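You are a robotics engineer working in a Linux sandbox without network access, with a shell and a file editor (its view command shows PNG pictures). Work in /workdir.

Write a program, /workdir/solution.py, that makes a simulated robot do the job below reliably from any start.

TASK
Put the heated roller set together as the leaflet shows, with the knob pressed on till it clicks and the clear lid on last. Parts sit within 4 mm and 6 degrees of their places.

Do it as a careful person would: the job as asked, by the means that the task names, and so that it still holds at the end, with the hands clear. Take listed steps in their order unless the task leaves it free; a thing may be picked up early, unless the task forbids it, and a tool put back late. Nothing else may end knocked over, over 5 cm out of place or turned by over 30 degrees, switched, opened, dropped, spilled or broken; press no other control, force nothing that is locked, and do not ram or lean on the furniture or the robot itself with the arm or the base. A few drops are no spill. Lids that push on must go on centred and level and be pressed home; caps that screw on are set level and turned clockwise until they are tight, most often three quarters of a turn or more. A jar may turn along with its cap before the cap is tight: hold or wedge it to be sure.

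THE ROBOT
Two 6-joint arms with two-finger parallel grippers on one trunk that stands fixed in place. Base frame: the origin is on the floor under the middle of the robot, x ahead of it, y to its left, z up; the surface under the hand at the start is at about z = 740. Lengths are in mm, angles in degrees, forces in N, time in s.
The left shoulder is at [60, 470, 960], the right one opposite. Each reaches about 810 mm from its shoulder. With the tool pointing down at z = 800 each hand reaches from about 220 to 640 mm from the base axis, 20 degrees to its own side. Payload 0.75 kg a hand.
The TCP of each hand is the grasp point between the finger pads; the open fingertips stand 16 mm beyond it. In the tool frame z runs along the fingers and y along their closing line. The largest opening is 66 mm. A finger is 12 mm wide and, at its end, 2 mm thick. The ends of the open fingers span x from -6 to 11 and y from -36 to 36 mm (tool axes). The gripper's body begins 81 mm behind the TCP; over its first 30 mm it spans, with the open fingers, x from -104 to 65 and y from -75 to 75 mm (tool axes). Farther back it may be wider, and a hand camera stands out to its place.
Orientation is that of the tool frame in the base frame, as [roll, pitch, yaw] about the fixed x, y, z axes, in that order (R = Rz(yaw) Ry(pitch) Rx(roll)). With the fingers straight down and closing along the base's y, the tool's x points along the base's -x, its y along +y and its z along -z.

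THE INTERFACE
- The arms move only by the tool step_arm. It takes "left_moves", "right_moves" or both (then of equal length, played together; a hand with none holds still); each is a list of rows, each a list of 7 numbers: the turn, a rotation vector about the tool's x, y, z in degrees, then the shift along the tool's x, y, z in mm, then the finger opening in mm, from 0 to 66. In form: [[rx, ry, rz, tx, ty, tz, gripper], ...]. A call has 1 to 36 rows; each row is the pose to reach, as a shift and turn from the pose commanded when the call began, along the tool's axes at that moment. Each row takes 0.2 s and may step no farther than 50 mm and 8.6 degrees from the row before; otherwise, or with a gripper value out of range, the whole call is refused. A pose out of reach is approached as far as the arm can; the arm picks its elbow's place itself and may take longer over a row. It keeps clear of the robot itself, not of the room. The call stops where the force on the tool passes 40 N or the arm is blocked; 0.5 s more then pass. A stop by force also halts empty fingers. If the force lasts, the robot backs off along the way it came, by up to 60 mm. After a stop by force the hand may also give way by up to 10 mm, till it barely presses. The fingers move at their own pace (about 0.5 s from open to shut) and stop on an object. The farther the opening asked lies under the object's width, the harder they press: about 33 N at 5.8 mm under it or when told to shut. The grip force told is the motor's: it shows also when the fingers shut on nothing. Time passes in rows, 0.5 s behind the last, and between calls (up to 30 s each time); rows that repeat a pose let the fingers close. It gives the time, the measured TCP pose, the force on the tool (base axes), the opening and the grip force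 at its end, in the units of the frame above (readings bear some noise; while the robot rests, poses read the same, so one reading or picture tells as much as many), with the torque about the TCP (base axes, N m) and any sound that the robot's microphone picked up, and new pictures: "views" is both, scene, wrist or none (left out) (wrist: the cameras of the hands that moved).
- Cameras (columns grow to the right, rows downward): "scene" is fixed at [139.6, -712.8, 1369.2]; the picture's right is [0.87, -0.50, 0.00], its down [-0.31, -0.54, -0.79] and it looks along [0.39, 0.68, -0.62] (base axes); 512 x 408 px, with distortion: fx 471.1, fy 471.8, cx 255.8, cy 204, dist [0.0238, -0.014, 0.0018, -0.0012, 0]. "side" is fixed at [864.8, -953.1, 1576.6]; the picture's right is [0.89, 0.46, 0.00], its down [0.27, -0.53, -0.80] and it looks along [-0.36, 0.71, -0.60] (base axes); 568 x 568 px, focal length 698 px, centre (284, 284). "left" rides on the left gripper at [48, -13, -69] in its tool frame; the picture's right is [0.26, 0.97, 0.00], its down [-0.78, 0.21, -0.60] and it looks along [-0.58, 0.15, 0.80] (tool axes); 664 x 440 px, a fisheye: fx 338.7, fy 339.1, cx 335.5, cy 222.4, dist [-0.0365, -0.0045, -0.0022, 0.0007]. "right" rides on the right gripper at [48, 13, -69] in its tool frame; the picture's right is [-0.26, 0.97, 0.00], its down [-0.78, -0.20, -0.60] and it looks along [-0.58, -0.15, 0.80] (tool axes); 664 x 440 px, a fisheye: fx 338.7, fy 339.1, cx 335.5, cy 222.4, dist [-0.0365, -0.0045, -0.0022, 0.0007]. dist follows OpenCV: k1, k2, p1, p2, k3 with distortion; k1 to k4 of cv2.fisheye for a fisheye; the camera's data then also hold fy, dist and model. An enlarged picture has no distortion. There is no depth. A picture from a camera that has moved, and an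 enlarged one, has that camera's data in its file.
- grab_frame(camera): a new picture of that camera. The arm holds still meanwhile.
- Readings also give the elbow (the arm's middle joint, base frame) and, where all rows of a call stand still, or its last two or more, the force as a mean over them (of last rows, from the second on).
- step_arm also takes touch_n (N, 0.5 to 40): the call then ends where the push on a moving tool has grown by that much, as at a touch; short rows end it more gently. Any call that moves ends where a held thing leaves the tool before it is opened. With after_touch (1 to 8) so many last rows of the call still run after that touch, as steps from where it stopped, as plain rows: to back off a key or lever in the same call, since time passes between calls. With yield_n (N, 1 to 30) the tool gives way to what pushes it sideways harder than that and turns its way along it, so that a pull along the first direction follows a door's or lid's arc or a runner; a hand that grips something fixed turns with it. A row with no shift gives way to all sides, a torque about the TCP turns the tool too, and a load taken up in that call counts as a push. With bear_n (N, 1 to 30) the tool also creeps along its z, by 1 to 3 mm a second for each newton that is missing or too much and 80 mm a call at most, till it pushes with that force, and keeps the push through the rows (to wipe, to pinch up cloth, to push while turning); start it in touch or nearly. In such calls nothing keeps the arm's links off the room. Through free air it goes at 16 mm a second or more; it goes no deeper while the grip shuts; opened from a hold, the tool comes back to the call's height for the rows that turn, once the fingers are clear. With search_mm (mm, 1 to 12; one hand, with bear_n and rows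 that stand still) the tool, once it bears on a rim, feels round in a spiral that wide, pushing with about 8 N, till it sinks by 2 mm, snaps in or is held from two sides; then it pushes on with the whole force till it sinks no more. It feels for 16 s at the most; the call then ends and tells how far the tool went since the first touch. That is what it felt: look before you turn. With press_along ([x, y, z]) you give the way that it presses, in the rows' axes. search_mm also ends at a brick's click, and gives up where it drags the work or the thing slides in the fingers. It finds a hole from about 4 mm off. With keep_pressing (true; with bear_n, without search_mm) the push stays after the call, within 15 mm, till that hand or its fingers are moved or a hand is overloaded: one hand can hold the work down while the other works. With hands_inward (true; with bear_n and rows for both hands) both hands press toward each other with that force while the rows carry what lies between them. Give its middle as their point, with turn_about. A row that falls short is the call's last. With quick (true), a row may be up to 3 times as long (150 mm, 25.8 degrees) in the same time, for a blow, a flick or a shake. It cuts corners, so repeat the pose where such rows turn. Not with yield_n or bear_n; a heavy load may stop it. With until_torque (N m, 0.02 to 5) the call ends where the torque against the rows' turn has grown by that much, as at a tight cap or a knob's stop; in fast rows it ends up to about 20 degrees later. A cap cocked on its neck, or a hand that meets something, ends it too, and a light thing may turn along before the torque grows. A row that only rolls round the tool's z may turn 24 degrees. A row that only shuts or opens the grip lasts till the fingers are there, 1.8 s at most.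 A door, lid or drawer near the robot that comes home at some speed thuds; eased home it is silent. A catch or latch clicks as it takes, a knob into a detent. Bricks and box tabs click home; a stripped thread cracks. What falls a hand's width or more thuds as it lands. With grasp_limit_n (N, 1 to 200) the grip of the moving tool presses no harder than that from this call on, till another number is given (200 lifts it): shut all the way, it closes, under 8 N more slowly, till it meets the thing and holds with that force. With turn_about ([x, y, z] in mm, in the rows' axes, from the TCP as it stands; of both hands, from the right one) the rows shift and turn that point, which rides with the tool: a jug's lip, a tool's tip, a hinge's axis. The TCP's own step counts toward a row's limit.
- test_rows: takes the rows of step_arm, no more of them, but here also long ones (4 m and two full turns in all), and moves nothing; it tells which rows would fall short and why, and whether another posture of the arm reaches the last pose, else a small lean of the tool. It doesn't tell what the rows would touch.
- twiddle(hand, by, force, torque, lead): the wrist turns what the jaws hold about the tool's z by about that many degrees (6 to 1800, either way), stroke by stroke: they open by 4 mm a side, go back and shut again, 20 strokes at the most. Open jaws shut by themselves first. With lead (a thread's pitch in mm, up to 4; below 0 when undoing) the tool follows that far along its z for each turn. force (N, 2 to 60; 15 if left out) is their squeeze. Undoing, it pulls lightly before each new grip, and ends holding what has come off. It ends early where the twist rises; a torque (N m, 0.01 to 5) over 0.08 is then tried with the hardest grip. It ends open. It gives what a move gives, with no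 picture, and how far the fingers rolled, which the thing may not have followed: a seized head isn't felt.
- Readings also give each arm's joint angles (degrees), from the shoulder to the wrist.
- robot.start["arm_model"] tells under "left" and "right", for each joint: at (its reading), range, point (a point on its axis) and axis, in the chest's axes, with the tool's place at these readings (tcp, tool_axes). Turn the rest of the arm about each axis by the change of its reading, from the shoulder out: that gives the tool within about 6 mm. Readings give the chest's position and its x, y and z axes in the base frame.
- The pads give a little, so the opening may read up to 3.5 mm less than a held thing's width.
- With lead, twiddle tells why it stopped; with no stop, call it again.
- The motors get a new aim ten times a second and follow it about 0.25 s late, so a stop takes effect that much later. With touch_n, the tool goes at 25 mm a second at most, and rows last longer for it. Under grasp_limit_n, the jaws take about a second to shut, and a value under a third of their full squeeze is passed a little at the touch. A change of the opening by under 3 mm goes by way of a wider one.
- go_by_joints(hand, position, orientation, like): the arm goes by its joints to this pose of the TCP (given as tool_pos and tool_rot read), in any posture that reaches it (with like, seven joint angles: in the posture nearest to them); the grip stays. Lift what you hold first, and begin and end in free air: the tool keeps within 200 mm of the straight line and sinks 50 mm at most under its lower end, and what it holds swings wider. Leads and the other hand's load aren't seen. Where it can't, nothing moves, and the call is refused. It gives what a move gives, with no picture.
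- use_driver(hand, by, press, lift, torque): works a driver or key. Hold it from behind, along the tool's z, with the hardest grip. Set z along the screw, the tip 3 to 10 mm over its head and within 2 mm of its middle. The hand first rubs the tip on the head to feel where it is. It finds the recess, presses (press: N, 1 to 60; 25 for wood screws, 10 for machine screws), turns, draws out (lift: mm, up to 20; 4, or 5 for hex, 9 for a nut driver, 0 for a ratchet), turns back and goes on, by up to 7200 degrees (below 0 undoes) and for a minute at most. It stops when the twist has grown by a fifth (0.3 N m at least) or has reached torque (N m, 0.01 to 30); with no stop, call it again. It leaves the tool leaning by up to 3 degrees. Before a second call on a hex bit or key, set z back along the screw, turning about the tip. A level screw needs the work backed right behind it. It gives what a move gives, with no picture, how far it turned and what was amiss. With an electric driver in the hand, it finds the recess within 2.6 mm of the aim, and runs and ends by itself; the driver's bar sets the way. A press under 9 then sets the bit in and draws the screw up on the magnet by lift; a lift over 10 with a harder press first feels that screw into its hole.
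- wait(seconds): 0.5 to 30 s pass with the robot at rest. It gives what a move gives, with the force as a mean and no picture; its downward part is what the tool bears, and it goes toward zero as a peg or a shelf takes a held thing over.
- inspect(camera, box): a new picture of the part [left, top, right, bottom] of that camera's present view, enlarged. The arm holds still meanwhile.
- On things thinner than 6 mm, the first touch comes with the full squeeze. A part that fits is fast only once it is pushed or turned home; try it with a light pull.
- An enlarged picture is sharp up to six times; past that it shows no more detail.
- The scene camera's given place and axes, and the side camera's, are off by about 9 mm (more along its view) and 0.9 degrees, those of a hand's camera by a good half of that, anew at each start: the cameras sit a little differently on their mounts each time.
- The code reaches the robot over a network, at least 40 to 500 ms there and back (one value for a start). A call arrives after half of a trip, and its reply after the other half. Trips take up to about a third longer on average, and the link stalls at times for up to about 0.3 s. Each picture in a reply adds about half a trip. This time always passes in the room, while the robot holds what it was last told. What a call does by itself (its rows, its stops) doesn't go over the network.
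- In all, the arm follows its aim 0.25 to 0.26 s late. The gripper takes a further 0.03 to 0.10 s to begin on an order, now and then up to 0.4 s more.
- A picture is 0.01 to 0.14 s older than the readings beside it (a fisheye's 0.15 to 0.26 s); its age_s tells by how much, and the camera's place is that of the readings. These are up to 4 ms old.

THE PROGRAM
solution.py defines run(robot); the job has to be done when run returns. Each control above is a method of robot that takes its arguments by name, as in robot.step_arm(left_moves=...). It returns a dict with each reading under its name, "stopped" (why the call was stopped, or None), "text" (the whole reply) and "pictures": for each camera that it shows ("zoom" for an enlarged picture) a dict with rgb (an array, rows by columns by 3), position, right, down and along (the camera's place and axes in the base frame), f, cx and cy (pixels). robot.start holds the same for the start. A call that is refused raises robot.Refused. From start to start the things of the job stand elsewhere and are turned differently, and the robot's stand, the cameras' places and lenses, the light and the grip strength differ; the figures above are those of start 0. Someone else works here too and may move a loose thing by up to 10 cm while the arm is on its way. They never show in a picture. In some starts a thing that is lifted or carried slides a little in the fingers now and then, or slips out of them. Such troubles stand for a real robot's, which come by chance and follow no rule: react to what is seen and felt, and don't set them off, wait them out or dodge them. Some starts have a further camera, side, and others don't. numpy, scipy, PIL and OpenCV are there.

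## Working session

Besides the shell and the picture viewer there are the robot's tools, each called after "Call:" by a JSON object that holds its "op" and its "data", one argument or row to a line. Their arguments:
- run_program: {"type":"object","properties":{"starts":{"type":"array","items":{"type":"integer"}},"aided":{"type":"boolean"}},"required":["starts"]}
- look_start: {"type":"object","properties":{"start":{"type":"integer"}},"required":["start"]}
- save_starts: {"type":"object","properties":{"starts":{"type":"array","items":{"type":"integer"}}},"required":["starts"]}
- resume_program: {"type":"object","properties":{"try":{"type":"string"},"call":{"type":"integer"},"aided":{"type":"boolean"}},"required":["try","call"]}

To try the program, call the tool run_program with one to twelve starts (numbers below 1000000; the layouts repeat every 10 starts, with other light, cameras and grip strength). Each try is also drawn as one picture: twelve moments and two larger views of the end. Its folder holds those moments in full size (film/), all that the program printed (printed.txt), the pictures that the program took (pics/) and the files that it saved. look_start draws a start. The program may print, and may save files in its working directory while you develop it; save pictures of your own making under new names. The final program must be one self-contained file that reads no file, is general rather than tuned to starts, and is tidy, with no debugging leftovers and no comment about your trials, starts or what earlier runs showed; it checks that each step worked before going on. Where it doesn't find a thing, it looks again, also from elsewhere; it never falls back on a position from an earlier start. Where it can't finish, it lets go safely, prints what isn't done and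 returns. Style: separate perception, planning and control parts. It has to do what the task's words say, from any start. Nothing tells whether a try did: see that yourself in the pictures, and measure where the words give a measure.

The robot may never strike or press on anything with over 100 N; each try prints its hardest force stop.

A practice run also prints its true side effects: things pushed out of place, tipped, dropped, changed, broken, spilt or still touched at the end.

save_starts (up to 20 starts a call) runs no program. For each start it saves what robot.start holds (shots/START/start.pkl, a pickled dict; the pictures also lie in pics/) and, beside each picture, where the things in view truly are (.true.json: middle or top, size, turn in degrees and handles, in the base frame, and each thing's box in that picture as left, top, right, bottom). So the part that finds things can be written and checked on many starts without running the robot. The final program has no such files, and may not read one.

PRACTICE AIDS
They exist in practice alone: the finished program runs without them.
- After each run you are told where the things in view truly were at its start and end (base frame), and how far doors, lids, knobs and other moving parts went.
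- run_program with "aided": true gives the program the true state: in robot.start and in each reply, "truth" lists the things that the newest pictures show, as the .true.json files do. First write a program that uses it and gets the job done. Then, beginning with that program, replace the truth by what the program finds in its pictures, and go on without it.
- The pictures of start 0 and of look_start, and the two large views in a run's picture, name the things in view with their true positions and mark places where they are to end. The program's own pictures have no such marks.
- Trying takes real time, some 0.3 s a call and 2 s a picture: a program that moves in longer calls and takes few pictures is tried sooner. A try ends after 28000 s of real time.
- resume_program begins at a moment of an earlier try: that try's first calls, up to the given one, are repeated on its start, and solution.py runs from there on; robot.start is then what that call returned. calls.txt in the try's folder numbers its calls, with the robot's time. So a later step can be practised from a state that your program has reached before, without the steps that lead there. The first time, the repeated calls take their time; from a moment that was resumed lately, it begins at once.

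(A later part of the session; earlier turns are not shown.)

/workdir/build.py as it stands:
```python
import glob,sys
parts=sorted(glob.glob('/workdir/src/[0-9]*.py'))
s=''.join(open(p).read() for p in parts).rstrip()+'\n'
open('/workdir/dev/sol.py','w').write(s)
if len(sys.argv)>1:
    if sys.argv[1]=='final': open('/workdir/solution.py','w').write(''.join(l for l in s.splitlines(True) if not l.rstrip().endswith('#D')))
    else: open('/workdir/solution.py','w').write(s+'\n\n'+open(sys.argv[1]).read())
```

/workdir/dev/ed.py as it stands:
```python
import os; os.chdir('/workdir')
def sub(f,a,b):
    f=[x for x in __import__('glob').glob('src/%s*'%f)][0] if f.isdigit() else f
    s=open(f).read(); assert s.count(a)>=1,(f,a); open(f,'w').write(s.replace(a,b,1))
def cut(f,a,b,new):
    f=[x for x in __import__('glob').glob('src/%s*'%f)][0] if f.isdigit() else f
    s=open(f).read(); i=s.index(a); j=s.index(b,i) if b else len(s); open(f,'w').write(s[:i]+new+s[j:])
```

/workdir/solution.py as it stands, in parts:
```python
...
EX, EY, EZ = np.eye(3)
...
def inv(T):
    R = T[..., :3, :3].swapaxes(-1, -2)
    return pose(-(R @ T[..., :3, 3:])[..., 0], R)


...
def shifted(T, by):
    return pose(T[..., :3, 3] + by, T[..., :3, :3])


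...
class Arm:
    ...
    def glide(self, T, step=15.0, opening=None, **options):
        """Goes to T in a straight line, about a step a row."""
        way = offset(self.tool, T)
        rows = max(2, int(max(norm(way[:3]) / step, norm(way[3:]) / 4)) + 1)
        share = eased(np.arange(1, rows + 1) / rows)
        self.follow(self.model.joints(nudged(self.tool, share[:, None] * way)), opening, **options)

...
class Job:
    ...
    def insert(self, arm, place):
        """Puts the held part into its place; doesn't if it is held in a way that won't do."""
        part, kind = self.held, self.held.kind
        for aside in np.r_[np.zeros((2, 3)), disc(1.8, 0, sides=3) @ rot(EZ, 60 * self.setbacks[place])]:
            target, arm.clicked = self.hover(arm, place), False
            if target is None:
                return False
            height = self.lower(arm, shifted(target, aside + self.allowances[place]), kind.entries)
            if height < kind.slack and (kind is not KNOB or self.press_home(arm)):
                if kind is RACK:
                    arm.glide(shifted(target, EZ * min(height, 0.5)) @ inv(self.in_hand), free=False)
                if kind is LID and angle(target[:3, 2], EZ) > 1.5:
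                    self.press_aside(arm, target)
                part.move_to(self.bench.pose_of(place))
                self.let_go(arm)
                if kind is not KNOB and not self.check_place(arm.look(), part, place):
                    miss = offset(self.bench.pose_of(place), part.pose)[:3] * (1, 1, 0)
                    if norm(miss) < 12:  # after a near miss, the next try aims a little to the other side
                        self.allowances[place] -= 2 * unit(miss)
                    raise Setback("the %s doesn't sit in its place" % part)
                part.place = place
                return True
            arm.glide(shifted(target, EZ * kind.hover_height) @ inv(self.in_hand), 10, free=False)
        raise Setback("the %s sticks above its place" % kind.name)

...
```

Call:
{"op": "resume_program", "data": {
  "try": "034_start76",
  "call": 441,
  "aided": true
}}

```text
start 76: the program ran to its end; ended at 949 s after 3 calls; force stops 0; side effects: hr clip2 on the floor; picture: runs/037_start76/film.png
truly, at the start (base frame, mm): large hair roller middle [596.0, -99.0, 779.0], turned 159.0 degrees; large hair roller middle [466.0, -189.0, 779.0], turned 179.0 degrees; large hair roller middle [550.0, -351.0, 771.0], turned -153.0 degrees; large hair roller middle [634.0, -373.0, 758.0], turned 4.0 degrees; medium hair roller middle [483.0, -261.0, 779.0], turned 106.0 degrees; medium hair roller middle [501.0, -423.0, 771.0], turned -129.0 degrees; medium hair roller middle [639.0, -154.0, 779.0], turned 22.0 degrees; small hair roller middle [580.0, -214.0, 779.0], turned -84.0 degrees; small hair roller middle [391.0, -146.0, 779.0], turned 32.0 degrees; small hair roller middle [384.0, -67.0, 779.0], turned -165.0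 degrees; clip rack middle [338.0, 11.0, 761.0], turned -124.0 degrees; claw clip middle [378.0, 174.0, 767.0], turned -14.0 degrees; claw clip middle [386.0, 257.0, 767.0], turned 22.0 degrees; claw clip middle [341.0, 96.0, 767.0], turned -145.0 degrees; claw clip middle [318.0, 155.0, 759.0], turned -1.0 degrees; clear heater lid middle [536.0, 386.0, 800.0], turned -75.0 degrees
truly, at the end (base frame, mm): large hair roller middle [619.0, 97.0, 824.0], turned -96.0 degrees; large hair roller middle [620.0, 39.0, 824.0], turned 165.0 degrees; large hair roller middle [620.0, -19.0, 824.0], turned -47.0 degrees; large hair roller middle [621.0, 155.0, 824.0], turned 50.0 degrees; medium hair roller middle [567.0, 105.0, 824.0], turned 166.0 degrees; medium hair roller middle [567.0, 52.0, 824.0], turned -144.0 degrees; medium hair roller middle [567.0, 158.0, 824.0], turned 112.0 degrees; small hair roller middle [516.0, 158.0, 824.0], turned -67.0 degrees; small hair roller middle [518.0, 105.0, 824.0], turned 76.0 degrees; small hair roller middle [518.0, 52.0, 824.0], turned -150.0 degrees; clip rack middle [545.0, -12.0, 806.0], turned 89.0 degrees; claw clip middle [378.0, 174.0, 767.0], turned -14.0 degrees; claw clip middle [386.0, 257.0, 767.0], turned 22.0 degrees; claw clip middle [338.0, 62.0, 14.0], turned 127.0 degrees; claw clip middle [579.0, -12.0, 818.0], turned -90.0 degrees; clear heater lid middle [536.0, 386.0, 800.0], turned -75.0 degrees
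442 945.8 None [576.8, -8.1, 847.5] [236.1, -232.1, 1036.0] [278.4, 420.1, 1049.9] [([378.0, 174.0, 767.0], 0), ([386.0, 257.0, 767.0], 0), ([269.0, 84.0, 731.0], 168), ([579.0, -13.0, 818.0], 1)]
443 947.0 thud, thud [576.7, -6.2, 845.8] [236.1, -232.1, 1036.0] [278.4, 420.1, 1049.9] [([378.0, 174.0, 767.0], 0), ([386.0, 257.0, 767.0], 0), ([338.0, 62.0, 14.0], 103), ([579.0, -12.0, 818.0], 0)]
444 948.9 None [577.2, -5.3, 889.0] [233.1, -236.0, 1053.1] [278.4, 420.1, 1049.9] [([378.0, 174.0, 767.0], 0), ([386.0, 257.0, 767.0], 0), ([338.0, 62.0, 14.0], 103), ([579.0, -12.0, 818.0], 0)]
```

```bash
cd /workdir; python3 build.py final
```

```text
(no output)
```

```bash
cd /workdir; awk '/plan 10 rack/{on=1} /plan 15/{on=0} on' runs/034_start72/log.txt | cut -c1-170; for d in runs/034_start*; do awk -v D=$d '/plan 10 rack.*direct/{on=1; s=""} on&&/ at 0| at -3|WIGGLE|JAM|  left|centred/{sub(/^\[[^]]*\] +/,""); s=s" | "$0} on&&/plan 11|plan 12|plan 13|plan 14|SETBACK/{print D, s; on=0}' $d/log.txt; done | sed 's/ \+/ /g' | cut -c1-420
```

```text
[401 p108] plan 10 rack at [342 158 761] 2.8 direct
[403 p109] pick rack at [342 158 761] left lean 38 [ 0.6 -1.7  0.1  0.4 -0.3 -0.1] 0.94
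[409 p109]   width 3.0 [ 0.3  1.  -0.3  1.   0.6  0.1]
[411 p110]   hold [-0.   1.5 -0.1 -0.4  0.2  0.3] 0.96 w 3.0
[413 p111]   hold [ 0.2  0.1 -0.1 -0.6  0.1 -0. ] 0.84 w 3.0
[413 p111]   heater [-0.3  0.3  0.1  0.1  0.1  0. ]
[419 p111]   over [0.9 0.1 2.6 0.8 0.4 0.4] 31.0
[420 p111]   at 0 [ 1.2 -2.1  3.5  0.1 -0.  -0.3]
[421 p111]   WIGGLE [ 1.6 -1.3  0.9  0.4 -0.1 -0.7]
[422 p111]   centred [ 2.1 -2.4  9.5 -0.4 -0.3 -0. ]
[425 p112]   heater [-0.2  0.2  0.5  0.   0.1 -0. ]
[425 p112]   left [0.8 3.5 4.4] 0.96
[434 p118]   left again [0.4 4.4 4.7] 0.85
[434 p118] SETBACK: 10 Setback("the rack at [544 -10 811] doesn't sit in its place")
[473 p136] stock lid at [564 431 799] t0 0.92; clip at [351  15 767] t0 0.95; clip at [309 -64 759] t1 0.89; clip at [319  67 759] t1 0.87; clip at [300 378 760] t1 0.97;
[473 p136] plan 10 rack at [544 -10 809] 0.4 direct
[482 p142] examined rack at [544 -10 809] [ 0.3 -0.5 -0.2 -0.6  0.3  0.1] t4 0.88
[482 p142] plan 10 rack at [545 -11 809] 0.4 direct
[485 p143] pick rack at [545 -11 809] right lean 49 [ 0.8 -0.   0.9  2.1  0.4  0. ] 0.91
[490 p143]   width 3.0 [ 2.  -0.4  0.9  0.1 -0.2 -0. ]
[492 p144]       [-4.1 -0.2 -8.  -2.5 27.8  2. ] 0.31 -> 0.53
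[492 p144]   hold [ 1.2  0.5 -2.   0.4  0.2  0.6] 0.31 w 2.9
[494 p145]       [ -3.2  -0.1 -13.8   1.1   9.7   0.4] 0.40 -> 0.88
[494 p145]   hold [10.6 -0.4  8.3 -0.6  8.6  0.9] 0.88 w 2.9
[494 p145]   heater [-0.2 -0.2  0.   0.   0.1  0.1]
[496 p146]   hold [-0.2  0.1  0.1  0.  -0.5 -0.2] 0.86 w 2.9
[496 p146]   heater [-0.2 -0.4  0.1 -0.   0.   0. ]
[499 p146]   over [-0.3  0.2 -0.6  0.2  0.1 -0.2] 60.0
[500 p146]   at 0 [ 1.5  0.1  3.9  0.2 -0.4 -0.1]
[501 p146]   WIGGLE [ 2.   0.2 -0.3  0.1 -0.2  0. ]
[502 p146]   centred [ 0.1 -0.1  0.2 -0.1  0.2  0.3]
[505 p147]   heater [-0.  -0.2  0.1 -0.  -0.1  0.2]
[505 p147]   left [0.8 0.1 0.9] 0.93
[505 p147] plan 11 clip at [309 -64 759] 1.0 direct
[508 p148] pick clip at [309 -64 759] right lean 57 [ 0.1 -0.2  0.5 -1.   0.8 -1. ] 0.89
[517 p148]   width 17.5 [-0.7 -0.5  0.7  0.2  0.   0.1]
[519 p149]   hold [ 0.1  0.8 -0.2 -0.1  1.  -0.4] 0.77 w 17.5
[522 p150]   hold [ 0.2  0.   0.7  0.6 -1.6 -0.1] 0.80 w 17.6
[522 p150]   heater [ 0.4 -0.1  0.   0.  -0.   0. ]
[528 p150]   over [ 0.   0.5  1.9  0.1 -0.1 -0.2] 48.0
[529 p150]   at 14 [-0.4  0.3 14.5 -0.1  0.1 -0.1]
[530 p150]   at 0 [ 0.2  0.8  3.6  0.3 -0.1 -0.1]
[531 p150]   WIGGLE [ 0.8  0.3  1.8  0.2 -0.1 -0.1]
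[534 p151]   heater [ 0.1  0.1  0.   0.  -0.   0. ]
[534 p151]   left [1.5 0.1 0.4] 0.98
[534 p151] plan 12 clip at [319  67 759] 1.2 direct
[537 p152] pick clip at [319  67 759] right lean 46 [-0.3 -0.3 -0.1 -1.8 -0.3 -0.5] 0.93
[543 p152]   width 17.8 [-0.3  0.5  0.   0.2  0.2 -0.4]
[545 p153]   hold [-0.7  0.2  0.9  0.3 -1.2  0.3] 0.77 w 17.8
[548 p154]   hold [ 0.4  0.2 -0.  -0.7  0.9 -0.6] 0.73 w 17.8
[548 p154]   heater [ 0.2 -0.3  0.1  0.  -0.  -0.1]
[550 p154]   over [-0.1 -0.2  0.4 -0.   0.2 -0.1] 45.0
[551 p154]   at 14 [-1.4 -1.3 10.7 -0.3  0.5 -0.2]
[552 p154]   at 0 [ 0.  -0.3 -0.3 -0.1  0.2 -0.2]
[555 p155]   heater [ 0.1 -0.2 -0.   0.  -0.   0.1]
[555 p155]   left [0.6 0.2 0.5] 0.95
[555 p155] plan 13 clip at [351  15 767] 1.0 direct
[558 p156] pick clip at [351  15 767] left lean 51 [-0.2 -0.8  0.5  1.  -0.8  0.5] 0.81
[563 p156]   width 17.8 [-0.3 -0.2 -1.1  0.2  0.3 -0.1]
[565 p157]   hold [-0.3 -0.1 -0.2  0.  -1.7 -0.6] 0.63 w 17.8
[568 p158]   hold [-0.8 -0.2 -1.4 -0.2 -0.8  0. ] 0.69 w 17.4
[568 p158]   heater [0.3 0.1 0.1 0.1 0.1 0.1]
[571 p158]   over [-0.1 -0.  -0.7  0.4  0.3 -0.1] 47.0
[572 p158]   at 14 [ 0.3 -1.2 18.1 -0.   0.1 -0.1]
[573 p158]   WIGGLE [ 2.2 -0.  13.6  0.5 -0.1 -0.5]
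[574 p158]   at 0 [ 2.9 -1.6 10.1  0.2 -0.6 -0.3]
[575 p158]   WIGGLE [ 2.9 -2.7 10.4 -0.2 -0.2 -0.3]
[576 p158]   WIGGLE [ 4.2 -2.1 10.3 -0.1 -0.3 -0.2]
[576 p158]   JAM 10.3
[579 p159]   hold [0.1 0.  0.1 0.3 0.8 0. ] 0.74 w 17.4
[579 p159]   heater [ 0.2 -0.3  0.3  0.   0.1 -0. ]
[585 p159]   over [ 0.6 -1.1  3.   0.2 -0.1 -0.1] 47.0
[586 p159]   at 14 [ 1.4 -1.1 18.   0.2 -0.1 -0.2]
[587 p159]   WIGGLE [ 2.8  0.1 14.3  0.5  0.1 -0.6]
[588 p159]   at 0 [ 3.8 -0.7  9.5 -0.  -0.6 -0.5]
[589 p159]   WIGGLE [ 4.  -1.8  9.9 -0.1 -0.3 -0.2]
[590 p159]   WIGGLE [ 3.4 -0.9  9.8 -0.3 -0.4 -0. ]
[590 p159]   JAM 9.8
[593 p160]   hold [-0.1  0.  -0.1  0.  -0.5  0.2] 0.73 w 17.4
[593 p160]   heater [0.3 0.1 0.4 0.  0.1 0.1]
[598 p160]   over [ 0.2 -0.6 -0.8  0.5  0.3 -0. ] 45.0
[599 p160]   at 14 [-0.4 -0.6 11.1  0.3  0.1 -0.4]
[600 p160]   at 0 [ 4.1 -1.4 10.1 -0.1 -0.8 -0.5]
[601 p160]   WIGGLE [ 2.2 -1.7 10.2 -0.1 -0.4 -0.2]
[602 p160]   WIGGLE [ 2.7 -2.5  9.9 -0.1 -0.5 -0.6]
[603 p160]   WIGGLE [ 2.8 -1.6 10.1 -0.1 -0.4 -0.1]
[603 p160]   JAM 10.1
[606 p161]   hold [ 0.4  0.2 -0.5 -0.3  1.9  0.1] 0.74 w 17.4
[606 p161]   heater [ 0.3  0.   0.2 -0.   0.1  0.1]
[612 p161]   over [ 1.2 -0.6  2.5  0.3 -0.1 -0.1] 50.0
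[613 p161]   at 14 [ 0.9 -1.  17.4  0.1 -0.2 -0.4]
[614 p161]   WIGGLE [-0.2 -0.7 13.4  0.8 -0.2 -1. ]
[615 p161]   at 0 [ 0.3 -0.7  0.2  0.5  0.2 -0.4]
[618 p162]   heater [ 0.  -0.1  0.5  0.1  0.1  0.1]
[618 p162]   left [0.2 0.  0.7] 0.76
[618 p162] plan 14 clip at [300 378 760] 3.8 via
[620 p163] pick clip at [300 378 760] left lean 1 [ 0.3  0.1 -0.9 -0.1 -0.4  0.1] 0.90
[623 p163]   width 17.8 [ 0.7  0.1  0.3  0.1 -0.2  0.3]
[625 p164]   hold [-0.2  0.5 -0.4 -0.6  0.4 -0.4] 0.65 w 17.8
[627 p165]   hold [ 0.1  0.   0.3 -0.  -0.9  0. ] 0.75 w 17.8
[628 p165]   over [-0.6  0.3  0.3  0.2  0.1  0.2] 68.0
[629 p165]   at 0 [ 0.2  0.1  1.1  0.2 -0.1 -0.2]
[631 p165] plan 14 clip at [387  58 767] 0.7 direct
[634 p166] pick clip at [387  58 767] right lean 38 [-0.1  0.9  0.5 -0.8  0.3 -1.1] 0.96
[637 p166]   width 17.8 [ 0.3  0.6 -0.2  0.3  0.1  0. ]
[639 p167]   hold [-0.3  0.1 -0.3 -0.2 -0.7  0.3] 0.78 w 17.8
[641 p168]   hold [ 0.1 -0.1  0.7 -0.5  0.4 -0.1] 0.77 w 17.8
[641 p168]   heater [-0.3 -0.3  0.2  0.   0.  -0.1]
[647 p168]   over [ 0.5  1.1  2.7  0.3 -0.1 -0.3] 52.0
[648 p168]   at 14 [ 1.1  1.2 12.5  0.2 -0.1 -0.2]
[649 p168]   at 0 [ 0.5  1.2 -0.6  0.1  0.   0.1]
[652 p169]   heater [ 0.1 -0.1  0.2  0.   0.   0.2]
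[652 p169]   left [1.3 0.4 0.7] 0.96
runs/034_start105 | at 0 [ 0.3 -0.7 -0. -0.2 0.1 0.1] | centred [ 0.4 -0.4 -0.4 0.1 0.2 -0.1] | left [0.6 0. 1.1] 0.92
runs/034_start67 | at 0 [ 0.5 -0.2 0.7 -0. 0. 0. ] | centred [-0.3 -0.1 0.7 -0.1 0.2 0. ] | left [0.7 0.4 0.8] 0.91
runs/034_start68 | at 0 [ 1.5 -0.3 3.8 0.1 -0.4 -0.1] | WIGGLE [ 1. -1.6 -0.2 -0.1 0.1 -0.2] | centred [ 0.3 -0.4 1. -0. -0.1 -0.3] | left [0.9 0. 0.9] 0.96
runs/034_start69 | at 0 [ 0. -1. 0.8 -0.2 0.1 -0.2] | centred [-0.9 -0.9 0.3 -0.2 0. -0.1] | left [0.8 0.3 1.2] 0.90
runs/034_start70 | at 0 [ 1. 2. 6.4 0.4 -0.3 0.2] | WIGGLE [ 2.3 2.6 6.5 0.5 -0.4 -0. ] | WIGGLE [ 2.4 3.4 6.7 0.7 -0.7 0.4] | WIGGLE [ 2.7 2.5 6.6 0.5 -0.6 0.1] | JAM 6.6 | at 0 [ 1.3 -0.2 3.4 0.1 -0.1 0.1] | at 0 [ 0.4 -0.8 0.5 0.1 0.1 -0.3] | centred [ 0.4 -0.4 0.6 0. -0. -0.1] | left [0.8 0.3 0.9] 0.93
runs/034_start71 | at 0 [ 0.4 -0.6 0.2 -0. -0.2 0.1] | centred [-0.2 -1.5 2.9 -0.2 -0.1 -0. ] | left [1.8 0.5 0.9] 0.94
runs/034_start72 | at 0 [ 1.2 -2.1 3.5 0.1 -0. -0.3] | WIGGLE [ 1.6 -1.3 0.9 0.4 -0.1 -0.7] | centred [ 2.1 -2.4 9.5 -0.4 -0.3 -0. ] | left [0.8 3.5 4.4] 0.96 | left again [0.4 4.4 4.7] 0.85
runs/034_start72 | at 0 [ 1.5 0.1 3.9 0.2 -0.4 -0.1] | WIGGLE [ 2. 0.2 -0.3 0.1 -0.2 0. ] | centred [ 0.1 -0.1 0.2 -0.1 0.2 0.3] | left [0.8 0.1 0.9] 0.93
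runs/034_start73 | at 0 [ 0.8 -0.9 0.4 0. -0. -0.2] | centred [ 0.7 -0.2 -0.4 -0.1 -0.1 -0. ] | left [0.7 0.3 0.7] 0.90
runs/034_start74 | at 0 [ 0.4 -0.4 2.9 0.3 -0.2 -0.3] | at 0 [ 0.1 -0.1 1.9 0.2 -0.1 -0.1] | centred [ 0.1 -0.5 -0.3 0.2 0.2 -0.1] | left [0.8 0. 1.3] 0.95
runs/034_start76 | at 0 [ 2.4 0.2 5.5 0. -0.4 0.3] | WIGGLE [ 0.1 -1.5 1.5 -0.5 0.1 0.2] | centred [-0. 0.2 3.2 -0.2 -0.1 -0.1] | left [0.9 0.4 1. ] 0.91
```

```bash
cd /workdir; python3 - <<'E'
import sys; sys.path.insert(0,'/workdir/dev')
from ed import *
sub('80',"arm.glide(shifted(target, EZ * min(height, 0.5)) @ inv(self.in_hand), free=False)","arm.glide(shifted(target, EZ * (height - 3)) @ inv(self.in_hand), free=False)")
E
python3 build.py final; cp solution.py dev/final_v3.py; python3 build.py dev/dbg.py
```

```text
(no output)
```

Call:
{"op": "run_program", "data": {
  "starts": [77,78,79,80,81,82,83,84,86,115]
}}

```text
start 77: the program ran to its end; ended at 998 s after 534 calls; force stops 0; side effects: none; picture: runs/038_start77/film.png
truly, at the start (base frame, mm): large hair roller middle [557.0, -194.0, 779.0], turned 77.0 degrees; large hair roller middle [484.0, -176.0, 779.0], turned -34.0 degrees; large hair roller middle [435.0, -265.0, 779.0], turned -62.0 degrees; large hair roller middle [723.0, -153.0, 758.0], turned -82.0 degrees; medium hair roller middle [309.0, -118.0, 771.0], turned 172.0 degrees; medium hair roller middle [314.0, -346.0, 755.0], turned 133.0 degrees; medium hair roller middle [537.0, -306.0, 779.0], turned 135.0 degrees; small hair roller middle [570.0, -410.0, 771.0], turned 80.0 degrees; small hair roller middle [359.0, -111.0, 779.0], turned -166.0 degrees; small hair roller middle [627.0, -256.0, 779.0], turned 19.0 degrees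; clip rack middle [383.0, -17.0, 761.0], turned 0.0 degrees; claw clip middle [390.0, 338.0, 767.0], turned -7.0 degrees; claw clip middle [303.0, -23.0, 759.0], turned 74.0 degrees; claw clip middle [477.0, -112.0, 767.0], turned 93.0 degrees; claw clip middle [542.0, -101.0, 767.0], turned -27.0 degrees; clear heater lid middle [548.0, 362.0, 800.0], turned -83.0 degrees
truly, at the end (base frame, mm): large hair roller middle [620.0, 97.0, 824.0], turned 107.0 degrees; large hair roller middle [619.0, -18.0, 824.0], turned 67.0 degrees; large hair roller middle [620.0, 40.0, 824.0], turned 0.0 degrees; large hair roller middle [620.0, 154.0, 824.0], turned -176.0 degrees; medium hair roller middle [566.0, 53.0, 824.0], turned 172.0 degrees; medium hair roller middle [567.0, 157.0, 824.0], turned -99.0 degrees; medium hair roller middle [568.0, 106.0, 824.0], turned -136.0 degrees; small hair roller middle [518.0, 106.0, 824.0], turned 51.0 degrees; small hair roller middle [517.0, 51.0, 824.0], turned -166.0 degrees; small hair roller middle [518.0, 158.0, 824.0], turned -177.0 degrees; clip rack middle [546.0, -12.0, 806.0], turned -90.0 degrees; claw clip middle [513.0, -13.0, 818.0], turned -90.0 degrees; claw clip middle [535.0, -13.0, 818.0], turned -90.0 degrees; claw clip middle [580.0, -13.0, 818.0], turned 90.0 degrees; claw clip middle [557.0, -13.0, 818.0], turned -90.0 degrees; clear heater lid middle [569.0, 69.0, 836.0], turned -90.0 degrees
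setbacks 0 jams 2 [534 p136] The set is put together. [534 p136] real 901 s

start 78: the program ran to its end; ended at 983 s after 513 calls; force stops 0; side effects: none; picture: runs/038_start78/film.png
truly, at the start (base frame, mm): large hair roller middle [651.0, -162.0, 779.0], turned 70.0 degrees; large hair roller middle [410.0, -305.0, 779.0], turned 86.0 degrees; large hair roller middle [525.0, -99.0, 779.0], turned -67.0 degrees; large hair roller middle [422.0, -369.0, 771.0], turned -123.0 degrees; medium hair roller middle [452.0, -119.0, 779.0], turned -28.0 degrees; medium hair roller middle [469.0, -216.0, 779.0], turned 106.0 degrees; medium hair roller middle [564.0, -346.0, 771.0], turned 154.0 degrees; small hair roller middle [312.0, 74.0, 771.0], turned -79.0 degrees; small hair roller middle [573.0, -270.0, 779.0], turned -177.0 degrees; small hair roller middle [313.0, -209.0, 771.0], turned 135.0 degrees; clip rack middle [368.0, -52.0, 761.0], turned -109.0 degrees; claw clip middle [342.0, 434.0, 767.0], turned 15.0 degrees; claw clip middle [372.0, 52.0, 767.0], turned 5.0 degrees; claw clip middle [345.0, 286.0, 767.0], turned -70.0 degrees; claw clip middle [577.0, 228.0, 767.0], turned 178.0 degrees; clear heater lid middle [545.0, 338.0, 800.0], turned 0.0 degrees
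truly, at the end (base frame, mm): large hair roller middle [620.0, 155.0, 824.0], turned -141.0 degrees; large hair roller middle [619.0, -19.0, 824.0], turned -124.0 degrees; large hair roller middle [621.0, 40.0, 824.0], turned -67.0 degrees; large hair roller middle [621.0, 97.0, 824.0], turned -79.0 degrees; medium hair roller middle [567.0, 52.0, 824.0], turned 2.0 degrees; medium hair roller middle [567.0, 158.0, 824.0], turned -180.0 degrees; medium hair roller middle [567.0, 105.0, 824.0], turned -116.0 degrees; small hair roller middle [517.0, 52.0, 824.0], turned 56.0 degrees; small hair roller middle [517.0, 158.0, 824.0], turned -117.0 degrees; small hair roller middle [518.0, 105.0, 824.0], turned -139.0 degrees; clip rack middle [546.0, -11.0, 806.0], turned -90.0 degrees; claw clip middle [534.0, -11.0, 818.0], turned -90.0 degrees; claw clip middle [579.0, -11.0, 818.0], turned -90.0 degrees; claw clip middle [558.0, -11.0, 818.0], turned -91.0 degrees; claw clip middle [512.0, -11.0, 818.0], turned -89.0 degrees; clear heater lid middle [569.0, 69.0, 836.0], turned -90.0 degrees
setbacks 0 jams 0 [513 p130] The set is put together. [513 p130] real 829 s

start 79: the program ran to its end; ended at 1018 s after 519 calls; force stops 0; side effects: none; picture: runs/038_start79/film.png
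truly, at the start (base frame, mm): large hair roller middle [430.0, -126.0, 779.0], turned -117.0 degrees; large hair roller middle [314.0, -259.0, 771.0], turned -6.0 degrees; large hair roller middle [587.0, -280.0, 779.0], turned 13.0 degrees; large hair roller middle [585.0, -221.0, 779.0], turned 13.0 degrees; medium hair roller middle [435.0, -352.0, 771.0], turned 146.0 degrees; medium hair roller middle [407.0, -51.0, 779.0], turned 96.0 degrees; medium hair roller middle [328.0, -358.0, 771.0], turned -67.0 degrees; small hair roller middle [323.0, -3.0, 771.0], turned -176.0 degrees; small hair roller middle [500.0, -296.0, 779.0], turned 151.0 degrees; small hair roller middle [514.0, -112.0, 779.0], turned -6.0 degrees; clip rack middle [372.0, 63.0, 761.0], turned -110.0 degrees; claw clip middle [421.0, 242.0, 767.0], turned -146.0 degrees; claw clip middle [379.0, 360.0, 767.0], turned -172.0 degrees; claw clip middle [321.0, 391.0, 759.0], turned 100.0 degrees; claw clip middle [320.0, 221.0, 759.0], turned 171.0 degrees; clear heater lid middle [565.0, 356.0, 800.0], turned -99.0 degrees
truly, at the end (base frame, mm): large hair roller middle [619.0, 39.0, 824.0], turned -102.0 degrees; large hair roller middle [620.0, 97.0, 824.0], turned 24.0 degrees; large hair roller middle [621.0, 155.0, 824.0], turned 163.0 degrees; large hair roller middle [620.0, -20.0, 824.0], turned 74.0 degrees; medium hair roller middle [568.0, 105.0, 824.0], turned -169.0 degrees; medium hair roller middle [567.0, 51.0, 824.0], turned 141.0 degrees; medium hair roller middle [567.0, 159.0, 824.0], turned -36.0 degrees; small hair roller middle [517.0, 51.0, 824.0], turned -85.0 degrees; small hair roller middle [518.0, 158.0, 824.0], turned -164.0 degrees; small hair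 roller middle [517.0, 105.0, 824.0], turned 53.0 degrees; clip rack middle [546.0, -11.0, 806.0], turned -90.0 degrees; claw clip middle [513.0, -11.0, 818.0], turned -90.0 degrees; claw clip middle [558.0, -10.0, 818.0], turned 90.0 degrees; claw clip middle [536.0, -11.0, 818.0], turned -90.0 degrees; claw clip middle [579.0, -12.0, 818.0], turned 91.0 degrees; clear heater lid middle [570.0, 69.0, 836.0], turned -90.0 degrees
setbacks 0 jams 0 [519 p136] The set is put together. [519 p136] real 855 s

start 80: the program ran to its end; ended at 1328 s after 629 calls; force stops 0; side effects: none; picture: runs/038_start80/film.png
truly, at the start (base frame, mm): large hair roller middle [561.0, -350.0, 771.0], turned -102.0 degrees; large hair roller middle [729.0, -191.0, 758.0], turned -101.0 degrees; large hair roller middle [455.0, -190.0, 779.0], turned -10.0 degrees; large hair roller middle [443.0, -368.0, 771.0], turned 4.0 degrees; medium hair roller middle [641.0, -239.0, 779.0], turned -177.0 degrees; medium hair roller middle [321.0, 186.0, 771.0], turned 23.0 degrees; medium hair roller middle [563.0, -238.0, 779.0], turned 49.0 degrees; small hair roller middle [320.0, -216.0, 771.0], turned -49.0 degrees; small hair roller middle [371.0, -369.0, 752.0], turned 10.0 degrees; small hair roller middle [601.0, -166.0, 779.0], turned -5.0 degrees; clip rack middle [407.0, -106.0, 761.0], turned -96.0 degrees; claw clip middle [371.0, 124.0, 767.0], turned 3.0 degrees; claw clip middle [327.0, 53.0, 759.0], turned -104.0 degrees; claw clip middle [578.0, 267.0, 767.0], turned 130.0 degrees; claw clip middle [408.0, 36.0, 767.0], turned -127.0 degrees; clear heater lid middle [546.0, 384.0, 800.0], turned -179.0 degrees
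truly, at the end (base frame, mm): large hair roller middle [619.0, 39.0, 824.0], turned 168.0 degrees; large hair roller middle [619.0, 156.0, 824.0], turned -110.0 degrees; large hair roller middle [619.0, -19.0, 824.0], turned -40.0 degrees; large hair roller middle [620.0, 97.0, 824.0], turned -101.0 degrees; medium hair roller middle [566.0, 105.0, 824.0], turned -78.0 degrees; medium hair roller middle [566.0, 52.0, 824.0], turned -113.0 degrees; medium hair roller middle [567.0, 158.0, 824.0], turned -162.0 degrees; small hair roller middle [517.0, 106.0, 824.0], turned 39.0 degrees; small hair roller middle [517.0, 159.0, 824.0], turned 177.0 degrees; small hair roller middle [517.0, 52.0, 824.0], turned 131.0 degrees; clip rack middle [545.0, -12.0, 806.0], turned -90.0 degrees; claw clip middle [578.0, -12.0, 818.0], turned -90.0 degrees; claw clip middle [555.0, -13.0, 818.0], turned -90.0 degrees; claw clip middle [512.0, -11.0, 818.0], turned 90.0 degrees; claw clip middle [534.0, -12.0, 818.0], turned 90.0 degrees; clear heater lid middle [569.0, 69.0, 836.0], turned 90.0 degrees
setbacks 1 jams 0 [629 p171] The set is put together. [629 p171] real 1119 s

start 81: the program ran to its end; ended at 1152 s after 543 calls; force stops 0; side effects: none; picture: runs/038_start81/film.png
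truly, at the start (base frame, mm): large hair roller middle [726.0, -199.0, 758.0], turned -92.0 degrees; large hair roller middle [366.0, -304.0, 779.0], turned -31.0 degrees; large hair roller middle [600.0, -100.0, 779.0], turned 134.0 degrees; large hair roller middle [399.0, -125.0, 779.0], turned -85.0 degrees; medium hair roller middle [426.0, -352.0, 771.0], turned -17.0 degrees; medium hair roller middle [613.0, -371.0, 771.0], turned 151.0 degrees; medium hair roller middle [584.0, -296.0, 779.0], turned 22.0 degrees; small hair roller middle [306.0, -101.0, 752.0], turned -87.0 degrees; small hair roller middle [368.0, -366.0, 771.0], turned 24.0 degrees; small hair roller middle [444.0, -249.0, 779.0], turned 7.0 degrees; clip rack middle [397.0, 36.0, 761.0], turned 165.0 degrees; claw clip middle [374.0, 137.0, 767.0], turned -107.0 degrees; claw clip middle [307.0, -18.0, 749.0], turned 91.0 degrees; claw clip middle [310.0, 127.0, 759.0], turned 67.0 degrees; claw clip middle [321.0, 296.0, 759.0], turned -11.0 degrees; clear heater lid middle [550.0, 375.0, 800.0], turned -64.0 degrees
truly, at the end (base frame, mm): large hair roller middle [620.0, 155.0, 824.0], turned -68.0 degrees; large hair roller middle [620.0, 39.0, 824.0], turned 44.0 degrees; large hair roller middle [620.0, 96.0, 824.0], turned -92.0 degrees; large hair roller middle [620.0, -20.0, 824.0], turned -115.0 degrees; medium hair roller middle [568.0, 52.0, 824.0], turned -78.0 degrees; medium hair roller middle [567.0, 158.0, 824.0], turned 167.0 degrees; medium hair roller middle [568.0, 105.0, 824.0], turned 82.0 degrees; small hair roller middle [518.0, 105.0, 824.0], turned 123.0 degrees; small hair roller middle [517.0, 158.0, 824.0], turned 39.0 degrees; small hair roller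 middle [518.0, 53.0, 824.0], turned -38.0 degrees; clip rack middle [546.0, -12.0, 806.0], turned 89.0 degrees; claw clip middle [535.0, -11.0, 818.0], turned -91.0 degrees; claw clip middle [557.0, -11.0, 818.0], turned -90.0 degrees; claw clip middle [511.0, -11.0, 818.0], turned -90.0 degrees; claw clip middle [579.0, -12.0, 818.0], turned 88.0 degrees; clear heater lid middle [569.0, 69.0, 836.0], turned -90.0 degrees
setbacks 0 jams 0 [543 p139] The set is put together. [543 p139] real 954 s

start 82: the program ran to its end; ended at 999 s after 514 calls; force stops 0; side effects: none; picture: runs/038_start82/film.png
truly, at the start (base frame, mm): large hair roller middle [328.0, -348.0, 771.0], turned -53.0 degrees; large hair roller middle [315.0, -124.0, 771.0], turned 48.0 degrees; large hair roller middle [397.0, -127.0, 779.0], turned -47.0 degrees; large hair roller middle [518.0, -157.0, 779.0], turned 168.0 degrees; medium hair roller middle [561.0, -386.0, 771.0], turned 136.0 degrees; medium hair roller middle [639.0, -198.0, 779.0], turned -106.0 degrees; medium hair roller middle [500.0, -234.0, 779.0], turned 34.0 degrees; small hair roller middle [389.0, -352.0, 771.0], turned -138.0 degrees; small hair roller middle [507.0, -101.0, 779.0], turned -144.0 degrees; small hair roller middle [605.0, -270.0, 779.0], turned 73.0 degrees; clip rack middle [344.0, 157.0, 761.0], turned -102.0 degrees; claw clip middle [303.0, 377.0, 759.0], turned 80.0 degrees; claw clip middle [353.0, 14.0, 767.0], turned 134.0 degrees; claw clip middle [311.0, -64.0, 759.0], turned 60.0 degrees; claw clip middle [321.0, 67.0, 759.0], turned 3.0 degrees; clear heater lid middle [567.0, 429.0, 800.0], turned -105.0 degrees
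truly, at the end (base frame, mm): large hair roller middle [620.0, 98.0, 824.0], turned 7.0 degrees; large hair roller middle [619.0, -19.0, 824.0], turned 19.0 degrees; large hair roller middle [619.0, 40.0, 824.0], turned 13.0 degrees; large hair roller middle [620.0, 156.0, 824.0], turned -133.0 degrees; medium hair roller middle [568.0, 105.0, 824.0], turned 166.0 degrees; medium hair roller middle [567.0, 158.0, 824.0], turned -77.0 degrees; medium hair roller middle [567.0, 53.0, 824.0], turned -29.0 degrees; small hair roller middle [517.0, 52.0, 824.0], turned 162.0 degrees; small hair roller middle [518.0, 105.0, 824.0], turned -114.0 degrees; small hair roller middle [518.0, 158.0, 824.0], turned 149.0 degrees; clip rack middle [545.0, -11.0, 806.0], turned -90.0 degrees; claw clip middle [512.0, -11.0, 818.0], turned -90.0 degrees; claw clip middle [534.0, -11.0, 818.0], turned -89.0 degrees; claw clip middle [579.0, -11.0, 818.0], turned -89.0 degrees; claw clip middle [555.0, -11.0, 818.0], turned -89.0 degrees; clear heater lid middle [569.0, 69.0, 836.0], turned 90.0 degrees
setbacks 0 jams 0 [514 p127] The set is put together. [514 p127] real 813 s

start 83: the program ran to its end; ended at 1113 s after 552 calls; force stops 0; side effects: none; picture: runs/038_start83/film.png
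truly, at the start (base frame, mm): large hair roller middle [393.0, 101.0, 779.0], turned 172.0 degrees; large hair roller middle [533.0, -378.0, 758.0], turned -9.0 degrees; large hair roller middle [517.0, -262.0, 779.0], turned -57.0 degrees; large hair roller middle [316.0, -263.0, 771.0], turned 28.0 degrees; medium hair roller middle [613.0, -317.0, 779.0], turned 94.0 degrees; medium hair roller middle [322.0, 71.0, 771.0], turned 79.0 degrees; medium hair roller middle [418.0, -420.0, 771.0], turned 77.0 degrees; small hair roller middle [425.0, -264.0, 779.0], turned 26.0 degrees; small hair roller middle [386.0, -152.0, 779.0], turned 72.0 degrees; small hair roller middle [594.0, -227.0, 779.0], turned 74.0 degrees; clip rack middle [383.0, -17.0, 761.0], turned 0.0 degrees; claw clip middle [312.0, 425.0, 759.0], turned -149.0 degrees; claw clip middle [374.0, 422.0, 767.0], turned 81.0 degrees; claw clip middle [314.0, -92.0, 759.0], turned -146.0 degrees; claw clip middle [321.0, 123.0, 759.0], turned -100.0 degrees; clear heater lid middle [545.0, 338.0, 800.0], turned 0.0 degrees
truly, at the end (base frame, mm): large hair roller middle [621.0, 39.0, 824.0], turned -83.0 degrees; large hair roller middle [620.0, -19.0, 824.0], turned -137.0 degrees; large hair roller middle [620.0, 97.0, 824.0], turned -26.0 degrees; large hair roller middle [621.0, 155.0, 824.0], turned 57.0 degrees; medium hair roller middle [567.0, 158.0, 824.0], turned -42.0 degrees; medium hair roller middle [567.0, 52.0, 824.0], turned -161.0 degrees; medium hair roller middle [567.0, 106.0, 824.0], turned 168.0 degrees; small hair roller middle [517.0, 53.0, 824.0], turned -19.0 degrees; small hair roller middle [518.0, 106.0, 824.0], turned 116.0 degrees; small hair roller middle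 [517.0, 158.0, 824.0], turned -106.0 degrees; clip rack middle [546.0, -12.0, 806.0], turned -90.0 degrees; claw clip middle [513.0, -12.0, 818.0], turned 90.0 degrees; claw clip middle [558.0, -13.0, 818.0], turned 90.0 degrees; claw clip middle [580.0, -13.0, 818.0], turned 90.0 degrees; claw clip middle [535.0, -11.0, 818.0], turned 90.0 degrees; clear heater lid middle [570.0, 69.0, 836.0], turned -90.0 degrees
setbacks 0 jams 2 [552 p129] The set is put together. [552 p129] real 941 s

start 84: the program ran to its end; ended at 1109 s after 589 calls; force stops 0; side effects: none; picture: runs/038_start84/film.png
truly, at the start (base frame, mm): large hair roller middle [595.0, -377.0, 771.0], turned 73.0 degrees; large hair roller middle [620.0, -170.0, 779.0], turned -82.0 degrees; large hair roller middle [596.0, -282.0, 779.0], turned 13.0 degrees; large hair roller middle [383.0, -361.0, 771.0], turned -160.0 degrees; medium hair roller middle [314.0, -73.0, 771.0], turned -45.0 degrees; medium hair roller middle [564.0, -172.0, 779.0], turned 4.0 degrees; medium hair roller middle [488.0, -192.0, 779.0], turned -22.0 degrees; small hair roller middle [436.0, -209.0, 779.0], turned 60.0 degrees; small hair roller middle [443.0, -102.0, 779.0], turned -149.0 degrees; small hair roller middle [596.0, -92.0, 779.0], turned -139.0 degrees; clip rack middle [392.0, 37.0, 761.0], turned -1.0 degrees; claw clip middle [352.0, 255.0, 767.0], turned -14.0 degrees; claw clip middle [305.0, 70.0, 749.0], turned -77.0 degrees; claw clip middle [312.0, -115.0, 749.0], turned -104.0 degrees; claw clip middle [307.0, 177.0, 749.0], turned 114.0 degrees; clear heater lid middle [571.0, 405.0, 799.0], turned 170.0 degrees
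truly, at the end (base frame, mm): large hair roller middle [620.0, -20.0, 824.0], turned 43.0 degrees; large hair roller middle [620.0, 156.0, 824.0], turned -7.0 degrees; large hair roller middle [620.0, 97.0, 824.0], turned 88.0 degrees; large hair roller middle [621.0, 39.0, 824.0], turned -85.0 degrees; medium hair roller middle [567.0, 51.0, 824.0], turned 30.0 degrees; medium hair roller middle [567.0, 158.0, 824.0], turned 34.0 degrees; medium hair roller middle [568.0, 105.0, 824.0], turned 24.0 degrees; small hair roller middle [517.0, 106.0, 824.0], turned 43.0 degrees; small hair roller middle [516.0, 52.0, 824.0], turned -119.0 degrees; small hair roller middle [517.0, 158.0, 824.0], turned -64.0 degrees; clip rack middle [545.0, -11.0, 806.0], turned -90.0 degrees; claw clip middle [578.0, -11.0, 818.0], turned -91.0 degrees; claw clip middle [557.0, -11.0, 818.0], turned 90.0 degrees; claw clip middle [534.0, -11.0, 818.0], turned 90.0 degrees; claw clip middle [511.0, -10.0, 818.0], turned -90.0 degrees; clear heater lid middle [570.0, 69.0, 836.0], turned -90.0 degrees
setbacks 0 jams 0 [589 p159] The set is put together. [589 p159] real 948 s

start 86: the program ran to its end; ended at 1132 s after 579 calls; force stops 0; side effects: none; picture: runs/038_start86/film.png
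truly, at the start (base frame, mm): large hair roller middle [596.0, -99.0, 779.0], turned 159.0 degrees; large hair roller middle [466.0, -189.0, 779.0], turned 179.0 degrees; large hair roller middle [550.0, -351.0, 771.0], turned -153.0 degrees; large hair roller middle [634.0, -373.0, 758.0], turned 4.0 degrees; medium hair roller middle [483.0, -261.0, 779.0], turned 106.0 degrees; medium hair roller middle [501.0, -423.0, 771.0], turned -129.0 degrees; medium hair roller middle [639.0, -154.0, 779.0], turned 22.0 degrees; small hair roller middle [580.0, -214.0, 779.0], turned -84.0 degrees; small hair roller middle [391.0, -146.0, 779.0], turned 32.0 degrees; small hair roller middle [384.0, -67.0, 779.0], turned -165.0 degrees; clip rack middle [338.0, 11.0, 761.0], turned -124.0 degrees; claw clip middle [378.0, 174.0, 767.0], turned -14.0 degrees; claw clip middle [386.0, 257.0, 767.0], turned 22.0 degrees; claw clip middle [341.0, 96.0, 767.0], turned -145.0 degrees; claw clip middle [318.0, 156.0, 759.0], turned -1.0 degrees; clear heater lid middle [536.0, 386.0, 800.0], turned -75.0 degrees
truly, at the end (base frame, mm): large hair roller middle [621.0, 97.0, 824.0], turned -96.0 degrees; large hair roller middle [621.0, -19.0, 824.0], turned -106.0 degrees; large hair roller middle [620.0, 40.0, 824.0], turned -168.0 degrees; large hair roller middle [621.0, 155.0, 824.0], turned -23.0 degrees; medium hair roller middle [568.0, 105.0, 824.0], turned 166.0 degrees; medium hair roller middle [567.0, 52.0, 824.0], turned 172.0 degrees; medium hair roller middle [567.0, 158.0, 824.0], turned 111.0 degrees; small hair roller middle [517.0, 159.0, 824.0], turned -68.0 degrees; small hair roller middle [517.0, 105.0, 824.0], turned 77.0 degrees; small hair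 roller middle [518.0, 52.0, 824.0], turned -150.0 degrees; clip rack middle [546.0, -12.0, 806.0], turned 90.0 degrees; claw clip middle [513.0, -13.0, 818.0], turned 90.0 degrees; claw clip middle [536.0, -12.0, 818.0], turned 89.0 degrees; claw clip middle [558.0, -12.0, 818.0], turned 90.0 degrees; claw clip middle [580.0, -11.0, 818.0], turned -90.0 degrees; clear heater lid middle [570.0, 69.0, 836.0], turned 90.0 degrees
setbacks 0 jams 0 [579 p146] The set is put together. [579 p146] real 953 s

start 115: the program ran to its end; ended at 1592 s after 722 calls; force stops 0; side effects: none; picture: runs/038_start115/film.png
truly, at the start (base frame, mm): large hair roller middle [699.0, -237.0, 779.0], turned -14.0 degrees; large hair roller middle [352.0, -172.0, 771.0], turned 122.0 degrees; large hair roller middle [522.0, -439.0, 771.0], turned 4.0 degrees; large hair roller middle [417.0, -91.0, 779.0], turned -52.0 degrees; medium hair roller middle [403.0, -399.0, 771.0], turned 134.0 degrees; medium hair roller middle [667.0, -161.0, 779.0], turned 52.0 degrees; medium hair roller middle [561.0, -253.0, 779.0], turned 142.0 degrees; small hair roller middle [539.0, -157.0, 779.0], turned 131.0 degrees; small hair roller middle [479.0, -369.0, 779.0], turned -59.0 degrees; small hair roller middle [424.0, 110.0, 779.0], turned 123.0 degrees; clip rack middle [387.0, 172.0, 761.0], turned -96.0 degrees; claw clip middle [443.0, 343.0, 767.0], turned 93.0 degrees; claw clip middle [356.0, 280.0, 749.0], turned -107.0 degrees; claw clip middle [354.0, 395.0, 749.0], turned -90.0 degrees; claw clip middle [392.0, -34.0, 767.0], turned -108.0 degrees; clear heater lid middle [627.0, 309.0, 800.0], turned 100.0 degrees
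truly, at the end (base frame, mm): large hair roller middle [671.0, 105.0, 824.0], turned 92.0 degrees; large hair roller middle [671.0, 47.0, 824.0], turned 168.0 degrees; large hair roller middle [670.0, -69.0, 824.0], turned -66.0 degrees; large hair roller middle [671.0, -11.0, 824.0], turned -125.0 degrees; medium hair roller middle [617.0, 55.0, 824.0], turned -179.0 degrees; medium hair roller middle [617.0, 108.0, 824.0], turned 98.0 degrees; medium hair roller middle [617.0, 2.0, 824.0], turned 101.0 degrees; small hair roller middle [568.0, 55.0, 824.0], turned 55.0 degrees; small hair roller middle [567.0, 109.0, 824.0], turned -29.0 degrees; small hair roller middle [568.0, 2.0, 824.0], turned -147.0 degrees; clip rack middle [596.0, -61.0, 806.0], turned 90.0 degrees; claw clip middle [607.0, -60.0, 818.0], turned -90.0 degrees; claw clip middle [586.0, -61.0, 818.0], turned 90.0 degrees; claw clip middle [563.0, -61.0, 818.0], turned 90.0 degrees; claw clip middle [630.0, -60.0, 818.0], turned -90.0 degrees; clear heater lid middle [620.0, 18.0, 836.0], turned 90.0 degrees
setbacks 1 jams 0 [722 p176] The set is put together. [722 p176] real 1328 s
```

```bash
cd /workdir; python3 build.py final; cmp solution.py dev/final_v3.py; for s in 77 78 79 80 81 82 83 84 86 115; do echo == $s; grep -n "SETBACK\|JAM\|TEXT\|centred\|again" runs/038_start$s/log.txt | cut -c1-150; done
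```

```text
== 77
169:[373 p100]   JAM 6.6
175:[385 p101]   centred [ 0.6 -0.5 -0.1  0.1 -0.2 -0.2]
224:[469 p117]   JAM 9.7
243:[503 p128] TEXT heard: snap
== 78
157:[346 p91]   centred [ 0.2 -0.3  0.6 -0.  -0.1 -0.1]
229:[475 p123] TEXT heard: snap
== 79
159:[362 p97]   centred [-0.5 -1.4 -0.4  0.  -0.1 -0.2]
217:[470 p123] TEXT heard: snap
222:[488 p132]   all again [0.9 0.7 1.8] 0.77
== 80
172:[388 p103]   centred [ 0.4 -0.5 -0.5  0.1  0.  -0.3]
245:[529 p135] TEXT heard: snap
251:[547 p144]   all again [1.4 0.  0.8] 0.56
266:[555 p146] TEXT stopped in row 22 (left hand): the held thing left the tool; the commanded pose is now the measured one
267:[555 p146] SETBACK: 16 Stopped('stopped in row 22 (left hand): the held thing left the tool; the commanded pose is now the measured one')
== 81
171:[388 p100]   centred [-0.5 -0.4 -0.2 -0.1 -0.  -0.2]
196:[438 p115]   left again [0.2 0.1 1. ] 0.87
230:[507 p132] TEXT heard: snap
== 82
158:[347 p91]   centred [-1.4 -0.8  0.7 -0.4 -0.2 -0. ]
224:[475 p120] TEXT heard: snap
== 83
163:[365 p91]   JAM 6.6
168:[376 p92]   centred [ 0.5 -0.4 -0.5 -0.  -0.2 -0.1]
212:[460 p107]   JAM 9.3
245:[514 p122] TEXT heard: snap
== 84
71:[208 p71]   left again [1.4 0.1 1.8] 0.69
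169:[391 p107]   centred [ 0.7 -0.2 -0.1 -0.3 -0.1 -0.1]
195:[440 p122]   left again [0.3 0.2 0.6] 0.84
240:[531 p148] TEXT heard: snap
== 86
173:[405 p107]   centred [ 0.8 -0.3 -0.6  0.1 -0.1 -0.1]
231:[529 p133] TEXT heard: snap
241:[548 p142]   all again [0.6 0.2 0.9] 0.65
== 115
32:[129 p48] SETBACK: 3 Setback("the large roller at [ 503 -515  774] isn't as it seemed")
184:[468 p119]   centred [ 0.6  0.1  0.  -0.1 -0.2 -0.1]
271:[658 p166] TEXT heard: snap
```

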